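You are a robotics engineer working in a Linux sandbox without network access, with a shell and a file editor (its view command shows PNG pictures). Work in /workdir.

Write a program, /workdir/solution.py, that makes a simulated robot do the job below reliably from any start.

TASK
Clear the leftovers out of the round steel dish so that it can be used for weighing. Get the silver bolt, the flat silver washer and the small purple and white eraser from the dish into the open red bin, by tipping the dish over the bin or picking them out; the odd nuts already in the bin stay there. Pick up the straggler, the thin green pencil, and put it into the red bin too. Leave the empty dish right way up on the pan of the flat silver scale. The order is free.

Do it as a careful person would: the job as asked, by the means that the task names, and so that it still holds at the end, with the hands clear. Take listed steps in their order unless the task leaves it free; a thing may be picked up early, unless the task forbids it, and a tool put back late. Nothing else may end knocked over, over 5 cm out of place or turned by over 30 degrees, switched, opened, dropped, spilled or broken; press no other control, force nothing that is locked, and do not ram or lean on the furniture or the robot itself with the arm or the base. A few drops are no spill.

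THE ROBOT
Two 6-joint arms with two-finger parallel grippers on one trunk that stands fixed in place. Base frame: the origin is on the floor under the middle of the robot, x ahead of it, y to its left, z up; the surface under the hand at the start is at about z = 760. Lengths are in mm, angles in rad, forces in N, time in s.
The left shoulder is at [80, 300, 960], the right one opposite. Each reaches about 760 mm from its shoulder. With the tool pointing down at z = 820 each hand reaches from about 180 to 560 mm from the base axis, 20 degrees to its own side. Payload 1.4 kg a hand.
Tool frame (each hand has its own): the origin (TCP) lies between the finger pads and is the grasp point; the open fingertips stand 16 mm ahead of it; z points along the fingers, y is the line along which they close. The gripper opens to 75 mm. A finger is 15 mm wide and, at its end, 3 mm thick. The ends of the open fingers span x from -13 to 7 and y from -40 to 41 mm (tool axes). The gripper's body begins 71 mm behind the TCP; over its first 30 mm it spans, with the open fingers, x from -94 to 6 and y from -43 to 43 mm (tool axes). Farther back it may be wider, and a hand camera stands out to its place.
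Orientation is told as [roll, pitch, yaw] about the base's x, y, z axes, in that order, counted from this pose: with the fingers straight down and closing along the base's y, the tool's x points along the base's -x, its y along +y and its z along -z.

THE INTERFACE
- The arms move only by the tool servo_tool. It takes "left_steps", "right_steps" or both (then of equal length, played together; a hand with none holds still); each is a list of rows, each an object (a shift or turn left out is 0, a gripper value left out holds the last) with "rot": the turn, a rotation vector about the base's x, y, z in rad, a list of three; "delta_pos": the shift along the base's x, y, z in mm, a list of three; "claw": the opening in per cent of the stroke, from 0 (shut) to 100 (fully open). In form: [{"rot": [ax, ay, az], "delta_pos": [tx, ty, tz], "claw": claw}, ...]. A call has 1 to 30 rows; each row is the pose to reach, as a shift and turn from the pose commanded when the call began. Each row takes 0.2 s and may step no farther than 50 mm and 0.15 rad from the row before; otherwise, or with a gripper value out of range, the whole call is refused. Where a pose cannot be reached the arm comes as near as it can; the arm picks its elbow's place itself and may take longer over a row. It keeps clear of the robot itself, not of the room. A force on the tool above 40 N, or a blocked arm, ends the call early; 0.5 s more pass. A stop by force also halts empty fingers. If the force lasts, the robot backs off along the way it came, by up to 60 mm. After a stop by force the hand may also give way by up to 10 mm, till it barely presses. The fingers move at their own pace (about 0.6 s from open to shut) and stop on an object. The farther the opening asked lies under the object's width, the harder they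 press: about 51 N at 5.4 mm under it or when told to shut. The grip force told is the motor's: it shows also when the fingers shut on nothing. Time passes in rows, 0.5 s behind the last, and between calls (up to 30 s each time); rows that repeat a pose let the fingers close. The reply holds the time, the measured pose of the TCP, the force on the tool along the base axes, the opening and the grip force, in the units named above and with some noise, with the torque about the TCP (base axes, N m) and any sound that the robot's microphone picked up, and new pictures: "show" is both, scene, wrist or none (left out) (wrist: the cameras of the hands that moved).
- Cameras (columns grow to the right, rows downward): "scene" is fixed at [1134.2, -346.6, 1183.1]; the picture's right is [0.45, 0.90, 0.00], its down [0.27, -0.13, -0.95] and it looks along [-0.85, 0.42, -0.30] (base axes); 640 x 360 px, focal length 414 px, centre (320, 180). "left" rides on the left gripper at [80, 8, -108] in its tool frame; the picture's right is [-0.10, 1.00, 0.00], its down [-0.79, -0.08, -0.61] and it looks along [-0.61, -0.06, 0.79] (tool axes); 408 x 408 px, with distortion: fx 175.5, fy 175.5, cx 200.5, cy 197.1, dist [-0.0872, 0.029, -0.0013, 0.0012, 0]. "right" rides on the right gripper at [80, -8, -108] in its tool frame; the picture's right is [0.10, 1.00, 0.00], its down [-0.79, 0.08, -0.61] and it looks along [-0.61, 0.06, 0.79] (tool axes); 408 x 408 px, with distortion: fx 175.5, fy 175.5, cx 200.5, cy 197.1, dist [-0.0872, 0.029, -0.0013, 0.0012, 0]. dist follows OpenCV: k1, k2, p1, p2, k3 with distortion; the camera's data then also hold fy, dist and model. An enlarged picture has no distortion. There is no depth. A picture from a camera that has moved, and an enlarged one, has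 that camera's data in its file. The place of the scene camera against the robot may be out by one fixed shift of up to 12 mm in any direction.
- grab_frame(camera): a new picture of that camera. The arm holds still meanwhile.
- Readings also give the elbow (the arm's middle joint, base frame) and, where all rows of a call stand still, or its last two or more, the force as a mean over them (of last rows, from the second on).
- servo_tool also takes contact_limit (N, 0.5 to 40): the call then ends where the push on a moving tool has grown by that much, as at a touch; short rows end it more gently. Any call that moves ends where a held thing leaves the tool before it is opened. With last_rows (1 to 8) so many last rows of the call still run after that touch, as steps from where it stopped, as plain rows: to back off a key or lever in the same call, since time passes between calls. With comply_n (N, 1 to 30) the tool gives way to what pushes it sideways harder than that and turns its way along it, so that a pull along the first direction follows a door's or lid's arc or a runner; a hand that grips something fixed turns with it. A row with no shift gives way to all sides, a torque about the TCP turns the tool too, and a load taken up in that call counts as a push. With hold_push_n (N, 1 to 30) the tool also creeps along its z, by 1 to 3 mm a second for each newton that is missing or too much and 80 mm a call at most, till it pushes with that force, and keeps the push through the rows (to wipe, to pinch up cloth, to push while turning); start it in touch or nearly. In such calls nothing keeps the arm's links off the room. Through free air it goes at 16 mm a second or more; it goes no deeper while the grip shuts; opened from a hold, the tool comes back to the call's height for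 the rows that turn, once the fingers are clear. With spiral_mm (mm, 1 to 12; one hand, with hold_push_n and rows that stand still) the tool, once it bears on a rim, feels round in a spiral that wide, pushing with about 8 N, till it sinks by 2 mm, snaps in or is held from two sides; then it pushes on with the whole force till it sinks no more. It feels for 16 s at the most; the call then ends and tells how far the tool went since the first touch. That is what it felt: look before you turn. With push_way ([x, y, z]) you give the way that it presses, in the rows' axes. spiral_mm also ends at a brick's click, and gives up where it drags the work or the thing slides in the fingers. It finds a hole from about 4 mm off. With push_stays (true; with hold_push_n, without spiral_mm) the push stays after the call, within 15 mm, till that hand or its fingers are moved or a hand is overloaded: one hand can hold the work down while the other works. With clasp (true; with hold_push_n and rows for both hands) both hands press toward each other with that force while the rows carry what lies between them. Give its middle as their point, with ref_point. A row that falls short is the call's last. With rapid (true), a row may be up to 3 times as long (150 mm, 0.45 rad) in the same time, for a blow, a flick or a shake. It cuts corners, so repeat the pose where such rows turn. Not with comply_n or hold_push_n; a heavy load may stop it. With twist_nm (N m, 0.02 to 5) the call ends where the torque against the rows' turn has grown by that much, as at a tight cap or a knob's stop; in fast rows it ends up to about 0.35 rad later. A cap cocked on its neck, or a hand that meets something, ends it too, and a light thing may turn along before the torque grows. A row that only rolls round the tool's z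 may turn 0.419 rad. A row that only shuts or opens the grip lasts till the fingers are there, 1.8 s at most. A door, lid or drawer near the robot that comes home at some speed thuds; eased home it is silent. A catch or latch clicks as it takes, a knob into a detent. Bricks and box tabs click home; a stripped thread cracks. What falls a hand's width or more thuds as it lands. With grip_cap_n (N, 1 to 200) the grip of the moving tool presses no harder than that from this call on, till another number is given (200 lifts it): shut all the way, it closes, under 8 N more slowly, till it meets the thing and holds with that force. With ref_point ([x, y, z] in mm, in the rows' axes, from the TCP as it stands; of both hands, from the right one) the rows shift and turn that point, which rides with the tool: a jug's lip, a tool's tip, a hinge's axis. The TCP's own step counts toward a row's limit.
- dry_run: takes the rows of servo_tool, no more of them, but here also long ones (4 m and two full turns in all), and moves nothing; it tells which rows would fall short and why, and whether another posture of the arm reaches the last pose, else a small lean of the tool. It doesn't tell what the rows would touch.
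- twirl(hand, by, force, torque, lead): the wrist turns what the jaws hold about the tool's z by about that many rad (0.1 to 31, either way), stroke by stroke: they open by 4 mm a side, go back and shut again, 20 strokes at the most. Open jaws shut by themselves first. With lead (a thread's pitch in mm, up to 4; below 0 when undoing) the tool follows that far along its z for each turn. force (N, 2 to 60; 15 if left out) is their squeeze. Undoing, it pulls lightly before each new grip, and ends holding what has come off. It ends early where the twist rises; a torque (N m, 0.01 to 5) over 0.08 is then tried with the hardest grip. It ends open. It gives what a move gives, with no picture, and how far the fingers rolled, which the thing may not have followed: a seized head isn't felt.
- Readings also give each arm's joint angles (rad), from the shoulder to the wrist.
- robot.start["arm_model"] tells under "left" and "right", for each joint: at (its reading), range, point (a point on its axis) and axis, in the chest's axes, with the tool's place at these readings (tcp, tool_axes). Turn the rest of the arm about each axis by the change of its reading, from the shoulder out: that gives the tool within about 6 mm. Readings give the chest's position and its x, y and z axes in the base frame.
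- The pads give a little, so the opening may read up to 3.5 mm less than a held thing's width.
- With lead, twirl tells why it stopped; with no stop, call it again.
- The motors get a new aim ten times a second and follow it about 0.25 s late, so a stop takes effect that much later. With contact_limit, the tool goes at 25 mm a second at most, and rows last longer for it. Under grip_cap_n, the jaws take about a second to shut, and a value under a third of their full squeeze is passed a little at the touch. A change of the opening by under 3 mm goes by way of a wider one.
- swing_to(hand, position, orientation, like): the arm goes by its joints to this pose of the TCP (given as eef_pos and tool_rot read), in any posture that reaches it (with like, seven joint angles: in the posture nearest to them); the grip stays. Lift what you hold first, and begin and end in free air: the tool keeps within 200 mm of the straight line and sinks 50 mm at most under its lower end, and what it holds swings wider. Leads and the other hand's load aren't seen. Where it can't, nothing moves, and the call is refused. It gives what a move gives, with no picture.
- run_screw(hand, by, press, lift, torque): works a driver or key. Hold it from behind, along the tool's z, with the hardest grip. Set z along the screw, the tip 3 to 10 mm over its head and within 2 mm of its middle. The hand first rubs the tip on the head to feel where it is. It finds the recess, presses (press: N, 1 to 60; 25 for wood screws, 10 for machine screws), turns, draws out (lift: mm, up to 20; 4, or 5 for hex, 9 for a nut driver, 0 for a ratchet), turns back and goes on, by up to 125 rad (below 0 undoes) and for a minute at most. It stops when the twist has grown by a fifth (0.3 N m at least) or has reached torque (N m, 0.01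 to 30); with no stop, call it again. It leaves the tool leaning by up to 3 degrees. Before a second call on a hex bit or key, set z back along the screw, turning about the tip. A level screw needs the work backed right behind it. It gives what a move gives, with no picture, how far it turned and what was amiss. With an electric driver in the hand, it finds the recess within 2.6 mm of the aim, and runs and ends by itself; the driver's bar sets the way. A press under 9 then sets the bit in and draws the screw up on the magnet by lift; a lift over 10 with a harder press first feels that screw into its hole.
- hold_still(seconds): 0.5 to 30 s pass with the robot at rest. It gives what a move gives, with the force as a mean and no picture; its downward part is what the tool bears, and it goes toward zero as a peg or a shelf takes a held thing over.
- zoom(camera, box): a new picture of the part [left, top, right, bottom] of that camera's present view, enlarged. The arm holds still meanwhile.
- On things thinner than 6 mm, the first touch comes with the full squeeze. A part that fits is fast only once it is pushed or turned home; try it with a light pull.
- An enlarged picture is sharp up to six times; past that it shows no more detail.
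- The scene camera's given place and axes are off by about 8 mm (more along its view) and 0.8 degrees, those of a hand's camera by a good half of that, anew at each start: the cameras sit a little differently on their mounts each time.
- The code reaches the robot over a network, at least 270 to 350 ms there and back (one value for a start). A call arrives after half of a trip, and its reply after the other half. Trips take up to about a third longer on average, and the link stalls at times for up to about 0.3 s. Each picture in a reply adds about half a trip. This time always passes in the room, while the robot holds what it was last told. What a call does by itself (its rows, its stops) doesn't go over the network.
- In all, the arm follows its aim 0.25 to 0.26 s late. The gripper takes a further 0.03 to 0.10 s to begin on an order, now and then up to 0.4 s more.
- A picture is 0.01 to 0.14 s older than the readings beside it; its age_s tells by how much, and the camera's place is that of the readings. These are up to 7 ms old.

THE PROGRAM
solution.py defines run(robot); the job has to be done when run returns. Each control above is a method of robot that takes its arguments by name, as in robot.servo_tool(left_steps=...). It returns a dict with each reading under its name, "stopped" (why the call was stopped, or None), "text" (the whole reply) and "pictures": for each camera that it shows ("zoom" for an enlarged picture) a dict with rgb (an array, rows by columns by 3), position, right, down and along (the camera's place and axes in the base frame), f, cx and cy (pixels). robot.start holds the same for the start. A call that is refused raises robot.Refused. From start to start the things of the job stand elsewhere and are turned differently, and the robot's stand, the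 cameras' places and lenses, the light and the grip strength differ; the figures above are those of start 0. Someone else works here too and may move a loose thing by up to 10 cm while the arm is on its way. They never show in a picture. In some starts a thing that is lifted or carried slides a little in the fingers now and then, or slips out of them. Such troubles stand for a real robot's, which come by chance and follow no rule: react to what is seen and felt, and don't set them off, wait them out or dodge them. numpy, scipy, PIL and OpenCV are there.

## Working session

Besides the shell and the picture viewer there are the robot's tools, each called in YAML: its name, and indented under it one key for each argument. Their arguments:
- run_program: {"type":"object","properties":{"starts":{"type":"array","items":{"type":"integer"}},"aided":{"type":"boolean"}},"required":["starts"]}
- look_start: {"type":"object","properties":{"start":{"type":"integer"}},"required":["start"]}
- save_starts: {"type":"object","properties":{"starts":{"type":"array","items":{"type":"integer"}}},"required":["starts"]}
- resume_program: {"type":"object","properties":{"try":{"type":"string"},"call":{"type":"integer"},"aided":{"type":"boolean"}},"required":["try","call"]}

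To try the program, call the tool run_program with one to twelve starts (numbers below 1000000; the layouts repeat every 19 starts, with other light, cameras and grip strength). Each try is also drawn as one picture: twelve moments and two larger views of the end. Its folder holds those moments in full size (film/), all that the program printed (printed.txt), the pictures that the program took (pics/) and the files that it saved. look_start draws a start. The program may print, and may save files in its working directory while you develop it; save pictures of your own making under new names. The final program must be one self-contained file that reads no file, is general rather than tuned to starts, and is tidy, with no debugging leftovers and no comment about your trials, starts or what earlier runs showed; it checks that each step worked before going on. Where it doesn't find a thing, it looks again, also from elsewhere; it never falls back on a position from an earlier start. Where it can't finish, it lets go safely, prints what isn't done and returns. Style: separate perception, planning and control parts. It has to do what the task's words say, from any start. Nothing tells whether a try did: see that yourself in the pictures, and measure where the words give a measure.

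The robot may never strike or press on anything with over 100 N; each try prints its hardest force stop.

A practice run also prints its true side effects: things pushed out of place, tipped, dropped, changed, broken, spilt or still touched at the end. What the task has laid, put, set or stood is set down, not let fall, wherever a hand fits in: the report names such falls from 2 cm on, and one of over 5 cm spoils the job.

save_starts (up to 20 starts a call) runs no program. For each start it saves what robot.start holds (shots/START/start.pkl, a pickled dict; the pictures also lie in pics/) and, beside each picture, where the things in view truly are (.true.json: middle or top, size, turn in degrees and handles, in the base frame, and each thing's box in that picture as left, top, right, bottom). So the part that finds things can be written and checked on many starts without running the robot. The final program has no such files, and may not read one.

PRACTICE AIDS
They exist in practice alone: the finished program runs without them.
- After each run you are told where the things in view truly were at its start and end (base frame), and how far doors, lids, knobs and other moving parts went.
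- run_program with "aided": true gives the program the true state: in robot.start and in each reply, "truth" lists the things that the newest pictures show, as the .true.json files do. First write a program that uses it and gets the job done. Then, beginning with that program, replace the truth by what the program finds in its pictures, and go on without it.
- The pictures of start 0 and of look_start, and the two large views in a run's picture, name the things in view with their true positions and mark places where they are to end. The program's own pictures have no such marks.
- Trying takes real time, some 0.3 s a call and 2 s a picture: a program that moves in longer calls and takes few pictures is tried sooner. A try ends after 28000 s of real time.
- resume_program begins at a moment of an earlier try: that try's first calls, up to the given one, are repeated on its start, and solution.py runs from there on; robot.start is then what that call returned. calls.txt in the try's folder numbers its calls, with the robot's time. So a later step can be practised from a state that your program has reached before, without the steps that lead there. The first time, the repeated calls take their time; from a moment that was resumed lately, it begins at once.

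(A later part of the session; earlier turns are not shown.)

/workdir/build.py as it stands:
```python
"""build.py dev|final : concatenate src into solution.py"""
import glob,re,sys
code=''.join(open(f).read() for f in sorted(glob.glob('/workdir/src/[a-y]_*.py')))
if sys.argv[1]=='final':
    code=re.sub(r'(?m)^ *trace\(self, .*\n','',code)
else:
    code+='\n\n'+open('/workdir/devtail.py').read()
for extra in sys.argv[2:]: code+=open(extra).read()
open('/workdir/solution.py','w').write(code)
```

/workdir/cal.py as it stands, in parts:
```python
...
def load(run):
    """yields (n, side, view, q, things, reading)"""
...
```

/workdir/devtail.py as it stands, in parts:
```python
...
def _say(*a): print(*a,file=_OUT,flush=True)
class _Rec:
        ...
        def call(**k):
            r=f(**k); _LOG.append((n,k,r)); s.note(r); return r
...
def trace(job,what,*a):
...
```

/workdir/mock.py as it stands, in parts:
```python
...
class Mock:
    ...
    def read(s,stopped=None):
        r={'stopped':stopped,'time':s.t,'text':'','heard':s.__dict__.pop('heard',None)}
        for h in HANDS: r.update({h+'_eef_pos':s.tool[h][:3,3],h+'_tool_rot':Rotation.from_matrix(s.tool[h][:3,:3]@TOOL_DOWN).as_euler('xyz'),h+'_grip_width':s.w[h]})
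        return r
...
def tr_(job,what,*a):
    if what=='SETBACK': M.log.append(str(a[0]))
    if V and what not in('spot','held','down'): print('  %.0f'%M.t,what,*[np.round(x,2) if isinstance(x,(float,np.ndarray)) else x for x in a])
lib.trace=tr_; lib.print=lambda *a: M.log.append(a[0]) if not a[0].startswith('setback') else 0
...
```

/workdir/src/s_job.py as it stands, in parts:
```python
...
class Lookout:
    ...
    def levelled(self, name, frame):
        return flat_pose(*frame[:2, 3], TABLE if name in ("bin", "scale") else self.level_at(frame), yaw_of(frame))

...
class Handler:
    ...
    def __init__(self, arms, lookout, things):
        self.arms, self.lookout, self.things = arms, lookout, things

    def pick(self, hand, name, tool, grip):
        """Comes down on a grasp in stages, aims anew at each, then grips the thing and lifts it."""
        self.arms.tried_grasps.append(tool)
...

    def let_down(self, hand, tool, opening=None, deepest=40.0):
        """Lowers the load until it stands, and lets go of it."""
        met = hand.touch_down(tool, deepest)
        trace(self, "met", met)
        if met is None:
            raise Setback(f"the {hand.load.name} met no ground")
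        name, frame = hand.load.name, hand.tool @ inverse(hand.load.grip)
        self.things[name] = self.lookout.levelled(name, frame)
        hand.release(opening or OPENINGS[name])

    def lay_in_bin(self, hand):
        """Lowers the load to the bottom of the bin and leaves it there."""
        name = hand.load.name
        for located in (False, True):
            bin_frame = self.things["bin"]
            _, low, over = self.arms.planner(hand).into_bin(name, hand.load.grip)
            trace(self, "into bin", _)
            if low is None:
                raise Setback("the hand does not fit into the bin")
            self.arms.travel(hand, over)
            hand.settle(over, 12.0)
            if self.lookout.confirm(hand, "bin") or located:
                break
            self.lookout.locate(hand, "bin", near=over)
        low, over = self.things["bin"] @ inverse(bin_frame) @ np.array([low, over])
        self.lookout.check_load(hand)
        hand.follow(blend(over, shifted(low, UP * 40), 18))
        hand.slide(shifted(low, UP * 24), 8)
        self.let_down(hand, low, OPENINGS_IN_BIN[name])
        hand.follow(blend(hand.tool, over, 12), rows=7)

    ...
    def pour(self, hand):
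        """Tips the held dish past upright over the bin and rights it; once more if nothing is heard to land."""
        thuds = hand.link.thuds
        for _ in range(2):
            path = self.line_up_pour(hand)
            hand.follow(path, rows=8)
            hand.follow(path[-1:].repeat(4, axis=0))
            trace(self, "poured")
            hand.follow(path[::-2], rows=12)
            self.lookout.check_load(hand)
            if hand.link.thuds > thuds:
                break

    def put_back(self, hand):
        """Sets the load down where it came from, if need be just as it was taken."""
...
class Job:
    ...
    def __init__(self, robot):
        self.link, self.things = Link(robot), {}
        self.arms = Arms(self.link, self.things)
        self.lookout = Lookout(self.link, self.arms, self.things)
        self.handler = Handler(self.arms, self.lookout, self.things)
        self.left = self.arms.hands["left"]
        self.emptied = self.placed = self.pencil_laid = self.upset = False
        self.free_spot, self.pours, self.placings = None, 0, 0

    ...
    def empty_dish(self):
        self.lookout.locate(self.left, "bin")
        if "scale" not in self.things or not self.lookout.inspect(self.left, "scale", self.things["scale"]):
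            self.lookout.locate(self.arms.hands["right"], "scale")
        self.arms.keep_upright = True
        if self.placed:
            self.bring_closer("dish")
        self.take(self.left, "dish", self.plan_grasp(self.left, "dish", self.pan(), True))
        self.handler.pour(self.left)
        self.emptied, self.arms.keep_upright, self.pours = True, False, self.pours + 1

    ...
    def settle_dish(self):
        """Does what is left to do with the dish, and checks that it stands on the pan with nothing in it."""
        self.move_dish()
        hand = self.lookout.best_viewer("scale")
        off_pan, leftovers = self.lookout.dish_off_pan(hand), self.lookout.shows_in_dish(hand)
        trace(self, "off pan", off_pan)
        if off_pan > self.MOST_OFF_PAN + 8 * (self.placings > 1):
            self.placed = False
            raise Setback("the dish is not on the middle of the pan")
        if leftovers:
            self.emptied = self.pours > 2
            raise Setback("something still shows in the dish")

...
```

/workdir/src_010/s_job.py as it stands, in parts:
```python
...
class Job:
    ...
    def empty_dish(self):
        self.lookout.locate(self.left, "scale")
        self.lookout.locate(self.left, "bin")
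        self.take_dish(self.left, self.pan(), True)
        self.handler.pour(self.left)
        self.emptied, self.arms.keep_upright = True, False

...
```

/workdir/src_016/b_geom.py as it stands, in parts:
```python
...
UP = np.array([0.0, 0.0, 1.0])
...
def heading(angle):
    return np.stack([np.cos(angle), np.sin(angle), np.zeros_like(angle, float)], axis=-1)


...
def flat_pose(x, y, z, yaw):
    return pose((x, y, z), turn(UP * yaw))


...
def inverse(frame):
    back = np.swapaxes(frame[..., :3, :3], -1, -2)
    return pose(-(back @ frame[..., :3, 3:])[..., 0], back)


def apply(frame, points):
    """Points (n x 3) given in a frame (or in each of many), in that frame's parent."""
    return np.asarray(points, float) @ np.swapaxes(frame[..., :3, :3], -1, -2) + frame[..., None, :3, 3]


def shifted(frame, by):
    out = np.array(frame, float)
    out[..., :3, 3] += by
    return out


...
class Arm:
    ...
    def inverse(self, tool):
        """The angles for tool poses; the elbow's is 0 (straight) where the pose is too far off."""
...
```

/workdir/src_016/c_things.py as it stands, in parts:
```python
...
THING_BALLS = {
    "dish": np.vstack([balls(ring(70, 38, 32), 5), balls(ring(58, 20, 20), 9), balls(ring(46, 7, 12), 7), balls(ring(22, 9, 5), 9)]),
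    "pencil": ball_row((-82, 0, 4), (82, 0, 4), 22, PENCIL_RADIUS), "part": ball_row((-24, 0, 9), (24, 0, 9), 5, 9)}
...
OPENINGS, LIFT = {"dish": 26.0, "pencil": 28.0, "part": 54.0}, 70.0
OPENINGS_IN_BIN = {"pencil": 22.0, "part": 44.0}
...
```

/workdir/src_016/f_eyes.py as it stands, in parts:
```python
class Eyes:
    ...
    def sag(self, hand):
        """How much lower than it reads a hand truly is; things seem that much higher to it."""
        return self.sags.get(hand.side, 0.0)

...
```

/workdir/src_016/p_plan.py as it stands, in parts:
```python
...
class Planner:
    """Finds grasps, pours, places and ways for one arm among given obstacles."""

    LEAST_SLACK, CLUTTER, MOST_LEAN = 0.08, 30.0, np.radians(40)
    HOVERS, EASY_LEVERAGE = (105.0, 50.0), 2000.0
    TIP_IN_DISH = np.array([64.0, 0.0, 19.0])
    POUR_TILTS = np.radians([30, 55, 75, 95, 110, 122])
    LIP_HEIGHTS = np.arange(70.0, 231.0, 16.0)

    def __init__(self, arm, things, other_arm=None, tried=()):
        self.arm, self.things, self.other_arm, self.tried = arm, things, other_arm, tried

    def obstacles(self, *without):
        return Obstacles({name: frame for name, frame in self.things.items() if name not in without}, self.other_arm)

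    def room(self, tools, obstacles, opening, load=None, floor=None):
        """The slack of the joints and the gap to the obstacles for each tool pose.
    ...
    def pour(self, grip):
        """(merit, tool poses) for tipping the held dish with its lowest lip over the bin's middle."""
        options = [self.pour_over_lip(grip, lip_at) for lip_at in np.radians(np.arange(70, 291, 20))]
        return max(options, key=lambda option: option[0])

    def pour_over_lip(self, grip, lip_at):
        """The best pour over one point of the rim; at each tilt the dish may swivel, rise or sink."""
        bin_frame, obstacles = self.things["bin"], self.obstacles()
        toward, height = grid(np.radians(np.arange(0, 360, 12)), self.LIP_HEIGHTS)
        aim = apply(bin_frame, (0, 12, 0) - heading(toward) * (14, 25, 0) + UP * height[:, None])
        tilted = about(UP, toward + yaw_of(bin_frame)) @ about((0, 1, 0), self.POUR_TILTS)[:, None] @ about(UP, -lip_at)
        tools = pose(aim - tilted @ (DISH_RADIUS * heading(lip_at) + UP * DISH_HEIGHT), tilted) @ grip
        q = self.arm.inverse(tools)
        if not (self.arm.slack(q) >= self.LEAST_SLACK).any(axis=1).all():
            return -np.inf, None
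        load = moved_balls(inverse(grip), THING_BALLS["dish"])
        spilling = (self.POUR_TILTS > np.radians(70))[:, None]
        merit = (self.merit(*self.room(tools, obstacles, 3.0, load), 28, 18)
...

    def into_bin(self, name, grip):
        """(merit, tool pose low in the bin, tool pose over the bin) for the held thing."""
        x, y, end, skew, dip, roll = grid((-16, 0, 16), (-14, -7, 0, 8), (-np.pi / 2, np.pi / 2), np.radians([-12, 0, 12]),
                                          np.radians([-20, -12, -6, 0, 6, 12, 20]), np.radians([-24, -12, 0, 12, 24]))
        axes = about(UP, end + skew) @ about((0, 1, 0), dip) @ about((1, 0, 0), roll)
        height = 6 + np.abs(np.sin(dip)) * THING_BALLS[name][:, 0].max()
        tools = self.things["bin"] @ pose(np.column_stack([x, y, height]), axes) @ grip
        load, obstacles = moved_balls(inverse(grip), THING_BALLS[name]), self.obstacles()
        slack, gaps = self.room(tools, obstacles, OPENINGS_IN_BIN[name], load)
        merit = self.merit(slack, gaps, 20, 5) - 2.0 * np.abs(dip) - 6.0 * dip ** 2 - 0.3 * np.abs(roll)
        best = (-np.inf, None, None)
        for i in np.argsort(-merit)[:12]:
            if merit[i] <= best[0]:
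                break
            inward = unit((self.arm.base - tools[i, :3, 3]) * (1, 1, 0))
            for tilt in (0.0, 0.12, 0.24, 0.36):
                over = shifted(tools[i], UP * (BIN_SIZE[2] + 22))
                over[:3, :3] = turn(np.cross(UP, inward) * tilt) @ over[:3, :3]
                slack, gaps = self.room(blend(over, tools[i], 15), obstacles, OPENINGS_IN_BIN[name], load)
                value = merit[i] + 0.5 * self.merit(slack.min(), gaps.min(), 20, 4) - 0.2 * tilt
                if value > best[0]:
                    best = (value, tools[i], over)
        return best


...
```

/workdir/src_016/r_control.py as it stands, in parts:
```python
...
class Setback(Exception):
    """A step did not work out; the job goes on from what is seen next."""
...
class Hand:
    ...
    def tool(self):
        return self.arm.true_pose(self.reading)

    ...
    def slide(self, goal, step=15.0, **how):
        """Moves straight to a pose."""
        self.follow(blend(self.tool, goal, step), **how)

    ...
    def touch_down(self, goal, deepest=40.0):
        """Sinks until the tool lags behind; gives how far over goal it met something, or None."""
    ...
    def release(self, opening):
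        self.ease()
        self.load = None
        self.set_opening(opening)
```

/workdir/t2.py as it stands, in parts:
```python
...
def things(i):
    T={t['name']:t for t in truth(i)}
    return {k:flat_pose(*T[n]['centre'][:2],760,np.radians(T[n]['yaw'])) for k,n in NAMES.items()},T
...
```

```bash
cd /workdir && cat devtail.py | head -70; cat tr.py; grep -h -B6 -A1 "met" runs/015_start52/out.txt | head -40 | cut -c1-200
```

```text
import sys, time, pickle, traceback
np.set_printoptions(precision=2,suppress=True,linewidth=200)
_NAMES={'dish':'steel parts dish','bin':'parts bin','scale':'kitchen scale','pencil':'pencil','part':'none'}
_NOW=[0]; _T={}; _LOG=[]; _OUT=None; _VIEWS=[]
def _short(t): return '%s%s y%s t%s'%(t['name'][-6:],[int(x) for x in t['centre']],t.get('yaw'),t.get('tilt',0))
def _say(*a): print(*a,file=_OUT,flush=True)
class _Rec:
    def __init__(s,robot):
        s._r=robot; s.start=robot.start; s.Refused=robot.Refused; _LOG.append(('start',{},robot.start)); s.note(robot.start)
    def note(s,r):
        _NOW[0]=r.get('time',_NOW[0])
        for t in r.get('truth',[]):
            if t['name'] in(*_NAMES.values(),'bolt','washer','eraser') and 'centre' in t:
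                old=_T.get(t['name']); _T[t['name']]=t
                if old and np.linalg.norm(np.subtract(old['centre'],t['centre']))>3 and (t['name'] in('parts bin','kitchen scale') or t['name'] in('pencil','steel parts dish') and max(old['centre'][2],t['centre'][2])<783): _say('   !!! MOVED',_short(old),_short(t))
        for l in r['text'].split('\n'):
            if l.startswith('heard') : _say('   ',len(_LOG)-1,r['time'],l)
        if r.get('stopped'): _say('   STOPPED',r['stopped'])
    def __getattr__(s,n):
        f=getattr(s._r,n)
        def call(**k):
            r=f(**k); _LOG.append((n,k,r)); s.note(r); return r
        return call
def trace(job,what,*a):
    head='%3d %5.1f %s'%(len(_LOG)-1,_NOW[0],what)
    if what=='spot':
        name,sg,view=a; t=_T.get(_NAMES[name]); o=''
        if sg is not None:
            o='%s yaw %.0f w%.2f s%.2f tilt %s'%(sg.frame[:3,3].round(0),np.degrees(yaw_of(sg.frame)),sg.weight,sg.seen,np.degrees(sg.tilt[:2]).round(1))
            if t: o+=' | err %s %.0f'%((sg.frame[:3,3]-t['centre']+UP*t['size'][2]/2).round(0),0 if name=='dish' else np.degrees(wrap(yaw_of(sg.frame)-np.radians(t['yaw']))))
        _say(head,name,o); _VIEWS.append((len(_LOG)-1,name,view.camera.frame,sg and (sg.frame,sg.support,sg.seen,sg.tilt)))
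    elif what=='held':
        d=inverse(a[2])@a[1]; tip=apply(a[2],[(0,0,16)])[0]; _say(head,'%.2f r%.0f h%.0f'%(a[0],np.hypot(*tip[:2]),tip[2]),np.degrees(turn_vector(d[:3,:3])).round(0),'lean %.0f'%np.degrees(np.arcsin(a[2][:3,0]@DISH_WALL)),_short(_T[_NAMES['dish']]) if _T else '')
    elif what=='down':
        h=min(job.arms.hands.values(),key=lambda h:gap(h.tool,a[1])[0]); _say(head,a[0],h.tool[:3,3]-a[1][:3,3],_short(_T[_NAMES[a[0]]]) if _NAMES[a[0]] in _T else '')
    else: _say(head,*[np.round(x,2) if isinstance(x,(float,np.ndarray)) else x for x in a])
_run=run
def run(robot):
    global _OUT
    _OUT=open('out.txt','w'); t0=time.time(); c0=time.process_time()
    try: _run(_Rec(robot))
    except Exception: _say(traceback.format_exc()); print(traceback.format_exc().splitlines()[-1])
    finally:
        _say('real %.0f cpu %.0f'%(time.time()-t0,time.process_time()-c0),[_short(t) for t in _T.values()])
        pickle.dump(_LOG,open('log.pkl','wb')); pickle.dump(_VIEWS,open('views.pkl','wb'))
import json,pickle,sys,glob
def truth(i):
    d={}
    out=[]
    for c in ('scene','left','right'):
        for t in json.load(open(f'shots/{i}/pics/000_{c}.true.json'))['things']:
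            k=(t['name'],tuple(t.get('centre',t.get('top'))))
            if k not in d: d[k]=t
    return list(d.values())
def start(i): return pickle.load(open(f'shots/{i}/start.pkl','rb'))
if __name__=='__main__':
  for i in map(int,sys.argv[1:]):
    s=start(i)
    print('==',i,s['left_eef_pos'],s['right_eef_pos'],s['chest position'],s['pictures']['scene']['position'],s['pictures']['scene']['f'])
    for t in truth(i):
        if t['name'] in('park button','console power switch','kitchen scale tare button'): continue
        print('  ',t['name'],[int(x) for x in t.get('centre',t.get('top'))],[int(x) for x in t.get('size',[])],t.get('yaw'),t.get('tilt') or '',t.get('foot_top_z',''))
 32  85.2 spot pencil 
 33  88.2 hold pencil 5.5
 33  88.2 into bin -0.72
 35  93.1 spot bin [482. 434. 764.] yaw 168 w0.87 s0.75 tilt [ 0.3 -0.8] | err [5. 0. 5.] 2
 35  93.1 confirm bin 7.83 0.01
 35  93.1 hold pencil 5.5
 38 100.2 met -1.51
 44 112.8 spot bin [484. 427. 761.] yaw 168 w0.60 s0.94 tilt [-0.7  0.5] | err [ 7. -7.  2.] 2
--
 75 188.4 hold dish 2.4
 76 188.4 held 1.00 r67 h19 [ 1. -2.  2.] lean 32 s dish[459, 505, 934] y-124.0 t31
 76 188.4 place -0.0
 77 195.3 hold dish 2.4
 78 195.3 held 0.84 r66 h18 [ 0. -2.  1.] lean 31 s dish[519, 88, 809] y-141.0 t2
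 78 195.3 place -0.0
 80 201.1 met 14.88
 86 216.9 spot scale [ 501. -204.  755.] yaw -90 w1.33 s1.00 tilt [1.5 0.6] | err [ 1.  4. -5.] -0
--
101 249.5 place -0.92
102 254.2 hold dish 3.9
103 254.2 held 0.96 r65 h15 [1. 0. 0.] lean 22 s dish[512, -204, 833] y177.0 t2
104 254.2 spot scale [ 503. -209.  761.] yaw -91 w1.13 s0.63 tilt [-0.3  1. ] | err [ 3. -1.  1.] -1
104 254.2 confirm scale 8.41 0.01
104 254.2 place -0.99
106 261.4 met 6.2
111 269.9 spot scale [ 501. -209.  756.] yaw -91 w1.08 s0.99 tilt [-0.6  0.8] | err [ 1. -1. -4.] -1
```

```bash
cd /workdir && python - <<'E'
s=open('src/p_plan.py').read()
s=s.replace('''    LIP_HEIGHTS = np.arange(70.0, 231.0, 16.0)
''','''    LIP_HEIGHTS, POUR_AIMS = np.arange(70.0, 231.0, 16.0), (55.0, 35.0, 12.0)
    OVER_NUTS, OVER_HEAP = 14.0, 26.0
''')
s=s.replace('''        """(merit, tool poses) for tipping the held dish with its lowest lip over the bin's middle."""
        options = [self.pour_over_lip(grip, lip_at) for lip_at in np.radians(np.arange(70, 291, 20))]
        return max(options, key=lambda option: option[0])

    def pour_over_lip(self, grip, lip_at):
        """The best pour over one point of the rim; at each tilt the dish may swivel, rise or sink."""''','''        """(merit, tool poses) for tipping the held dish, so that the parts land well back in the bin, behind the nuts."""
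        best = (-np.inf, None)
        for back in self.POUR_AIMS:
            cost = 0.015 * (self.POUR_AIMS[0] - back)
            if best[0] < -0.5 - cost:
                options = [self.pour_over_lip(grip, lip_at, back) for lip_at in np.radians(np.arange(70, 291, 20))]
                best = max(best, *[(merit - cost, path) for merit, path in options], key=lambda option: option[0])
        return best

    def pour_over_lip(self, grip, lip_at, back):
        """The best pour over one point of the rim, to that far behind the bin's middle; at each tilt the dish may swivel, rise or sink."""''')
s=s.replace("(0, 12, 0) - heading(toward)","(0, back, 0) - heading(toward)")
s=s.replace('''    def into_bin(self, name, grip):
        """(merit, tool pose low in the bin, tool pose over the bin) for the held thing."""''','''    def into_bin(self, name, grip, heaped=False):
        """(merit, tool pose low in the bin, tool pose over the bin) for the held thing.

        Low in the bin it is just over the nuts, and over the poured parts at the back if they are there.
        """''')
s=s.replace('''        height = 6 + np.abs(np.sin(dip)) * THING_BALLS[name][:, 0].max()
''','''        rise = -np.sin(dip) * np.sign(end) * 0.8 * THING_BALLS[name][:, 0].max()
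        height = np.maximum(self.OVER_NUTS + rise, (self.OVER_HEAP if heaped else self.OVER_NUTS) - rise)
''')
open('src/p_plan.py','w').write(s)
s=open('src/s_job.py').read()
s=s.replace('''        self.arms, self.lookout, self.things = arms, lookout, things

    def pick''','''        self.arms, self.lookout, self.things = arms, lookout, things
        self.pours = 0

    def pick''')
s=s.replace('''    def let_down(self, hand, tool, opening=None, deepest=40.0):''','''    def let_down(self, hand, tool, deepest=40.0):''')
s=s.replace('''            raise Setback(f"the {hand.load.name} met no ground")
        name, frame = hand.load.name, hand.tool @ inverse(hand.load.grip)
        self.things[name] = self.lookout.levelled(name, frame)
        hand.release(opening or OPENINGS[name])

    def lay_in_bin(self, hand):
        """Lowers the load to the bottom of the bin and leaves it there."""''','''            raise Setback(f"the {hand.load.name} met no ground")
        self.leave(hand, OPENINGS[hand.load.name])

    def leave(self, hand, opening):
        self.things[hand.load.name] = self.lookout.levelled(hand.load.name, hand.tool @ inverse(hand.load.grip))
        hand.release(opening)

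    def lay_in_bin(self, hand):
        """Lowers the load onto what lies in the bin, without pressing on it, and leaves it there."""''')
s=s.replace("into_bin(name, hand.load.grip)","into_bin(name, hand.load.grip, self.pours > 0)")
s=s.replace('''        hand.slide(shifted(low, UP * 24), 8)
        self.let_down(hand, low, OPENINGS_IN_BIN[name])
''','''        hand.slide(shifted(low, UP * 22), 8)
        hand.touch_down(shifted(low, UP * 20), deepest=20.0)
        trace(self, "laid", hand, low)
        self.leave(hand, OPENINGS_IN_BIN[name])
''')
s=s.replace('''            if hand.link.thuds > thuds:
                break
''','''            if hand.link.thuds > thuds:
                break
        self.pours += 1
''')
s=s.replace("self.free_spot, self.pours, self.placings = None, 0, 0","self.free_spot, self.placings = None, 0")
s=s.replace("self.emptied, self.arms.keep_upright, self.pours = True, False, self.pours + 1","self.emptied, self.arms.keep_upright = True, False")
s=s.replace("self.emptied = self.pours > 2","self.emptied = self.handler.pours > 2")
open('src/s_job.py','w').write(s)
s=open('mock.py').read()
s=s.replace("if V and what not in('spot','held','down')","if what in('pour','into bin') and 'lips' in M.ev: M.log.append('%s %.2f'%(what[0],a[0]))\n    if V and what not in('spot','held','down','laid')")
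open('mock.py','w').write(s)
E
time ./pm.sh lips,lays 0 18 | sort -n
```

```text
0 ok 164s/8 i -0.09 | pen -4,-5,13 yaw90 dip0 tip 0,-18 | p -0.97 | -5,33,131>51 | -7,35,124>48 | -7,34,117>48
1 ok 171s/10 i -0.09 | pen -2,0,13 yaw-90 dip0 tip 0,0 | p -0.96 | 5,36,131>128 | 7,37,124>131 | 6,35,117>122
2 ok 197s/10 i -0.09 | pen 2,1,13 yaw89 dip0 tip 1,-13 | p -1.01 | 6,37,131>140 | 8,39,132>143 | 8,39,133>143
3 ok 171s/9 i -0.09 | pen -1,0,13 yaw90 dip0 tip -2,-33 | p -1.07 | -9,36,131>39 | -11,38,132>36 | -11,37,133>36
4 ok 160s/15 i -0.50 | pen -1,-7,13 yaw-89 dip0 tip 0,-7 | p -1.06 | -13,40,135>35 | -13,40,132>35 | -14,43,133>26
5 ok 199s/9 i -0.10 | pen 1,3,13 yaw-89 dip0 tip 0,-14 | p -0.93 | -5,32,131>51 | -8,33,124>47 | -8,33,128>47
6 ok 170s/10 i -0.09 | pen -2,3,13 yaw-89 dip0 tip -1,3 | p -1.20 | -12,46,135>23 | -13,46,132>23 | -13,46,133>23
7 ok 158s/12 i -0.09 | pen -2,0,13 yaw90 dip0 tip -3,0 | p -1.13 | -9,33,133>51 | -12,36,133>40 | -14,42,133>26
8 ok 286s/13 p -1.00 | -5,41,131>39 | -7,43,132>36 | -7,42,133>35 | pen 89,215,0 yaw147 dip0 tip 90,217 | i -0.09 | pen 1,-3,25 yaw90 dip0 tip 1,-17 | fall pencil 22
9 ok 172s/13 i -0.72 | pen -1,0,27 yaw89 dip12 tip -1,16 | fall pencil 24 | p -1.34 | -7,32,135>59 | -7,31,132>59 | -9,34,133>50
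10 ok 171s/13 i -0.80 | pen 17,-1,13 yaw-90 dip0 tip 18,-17 | p -0.97 | 7,32,132>119 | 8,32,132>119 | 8,32,133>119
11 ok 174s/10 i -0.10 | pen 3,0,13 yaw-89 dip0 tip 2,-1 | p -0.94 | -9,34,131>51 | -11,35,124>47 | -9,33,117>57
12 ok 235s/22 p -0.90 | 2,29,131>104 | 5,29,132>108 | 3,28,133>98 | pen -64,-257,0 yaw149 dip0 tip -63,-256 | i -0.38 | pen 19,-2,25 yaw-102 dip0 tip 22,11 | fall pencil 22
13 ok 178s/17 i -0.36 | pen 0,-2,20 yaw-89 dip5 tip 0,24 | fall pencil 17 | p -0.90 | -3,31,131>75 | -5,31,132>72 | -3,30,133>81
14 ok 171s/15 i -0.73 | pen 1,1,27 yaw-89 dip12 tip 1,13 | fall pencil 24 | p -0.92 | -1,29,132>84 | -1,29,132>83 | 0,28,133>93
15 ok 166s/16 i -0.35 | pen 0,-2,21 yaw-89 dip6 tip -3,29 | fall pencil 17 | p -0.91 | -3,32,132>83*2 | -1,31,133>93
16 ok 197s/19 p -1.27 | 1,30,132>108 | 1,30,152>100 | -2,29,178>86 | i -0.73 | pen 0,0,28 yaw-89 dip12 tip -1,29 | fall pencil 24
17 ok 279s/23 p -0.92 | 0,32,132>96*2 | -1,32,133>86 | pen -63,-263,0 yaw168 dip0 tip -63,-262 | i -0.71 | pen 0,1,27 yaw89 dip11 tip -2,1 | fall pencil 24
18 ok 173s/11 i -0.11 | pen 1,-5,13 yaw89 dip0 tip 2,-7 | p -0.97 | 7,37,131>128 | 9,38,124>132 | 9,38,134>132
real	2m15.818s
user	4m4.926s
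sys	0m9.576s
```

```bash
cd /workdir && python - <<'E'
s=open('devtail.py').read()
s=s.replace("""    elif what=='down':""","""    elif what=='laid':
        h,low=a; B=job.things['bin']; f=inverse(B)@h.tool@inverse(h.load.grip); ends=apply(f,[(-86,0,0),(86,0,0)]); o=''
        if _T:
            r=h.link.call('grab_frame',camera='left'); t=[x for x in r['truth'] if x['name']=='pencil']; b=_T['parts bin']
            if t: t=t[0]; o='TRUE centre %s low %.0f top %.0f'%(apply(inverse(flat_pose(*b['centre'][:2],760,np.radians(b['yaw']))),[t['centre']])[0].round(0),t['foot_top_z'][0]-760,t['foot_top_z'][1]-760)
        _say(head,'lag %s binz %.1f sag %.1f believed centre %s low %.0f top %.0f'%((h.tool-low)[:3,3].round(1),B[2,3]-760,job.lookout.eyes.sag(h),(f[:3,3]+UP*4).round(0),ends[:,2].min(),ends[:,2].max()+8),o)
    elif what=='down':""")
open('devtail.py','w').write(s)
E
python build.py dev
```

```text
(no output)
```

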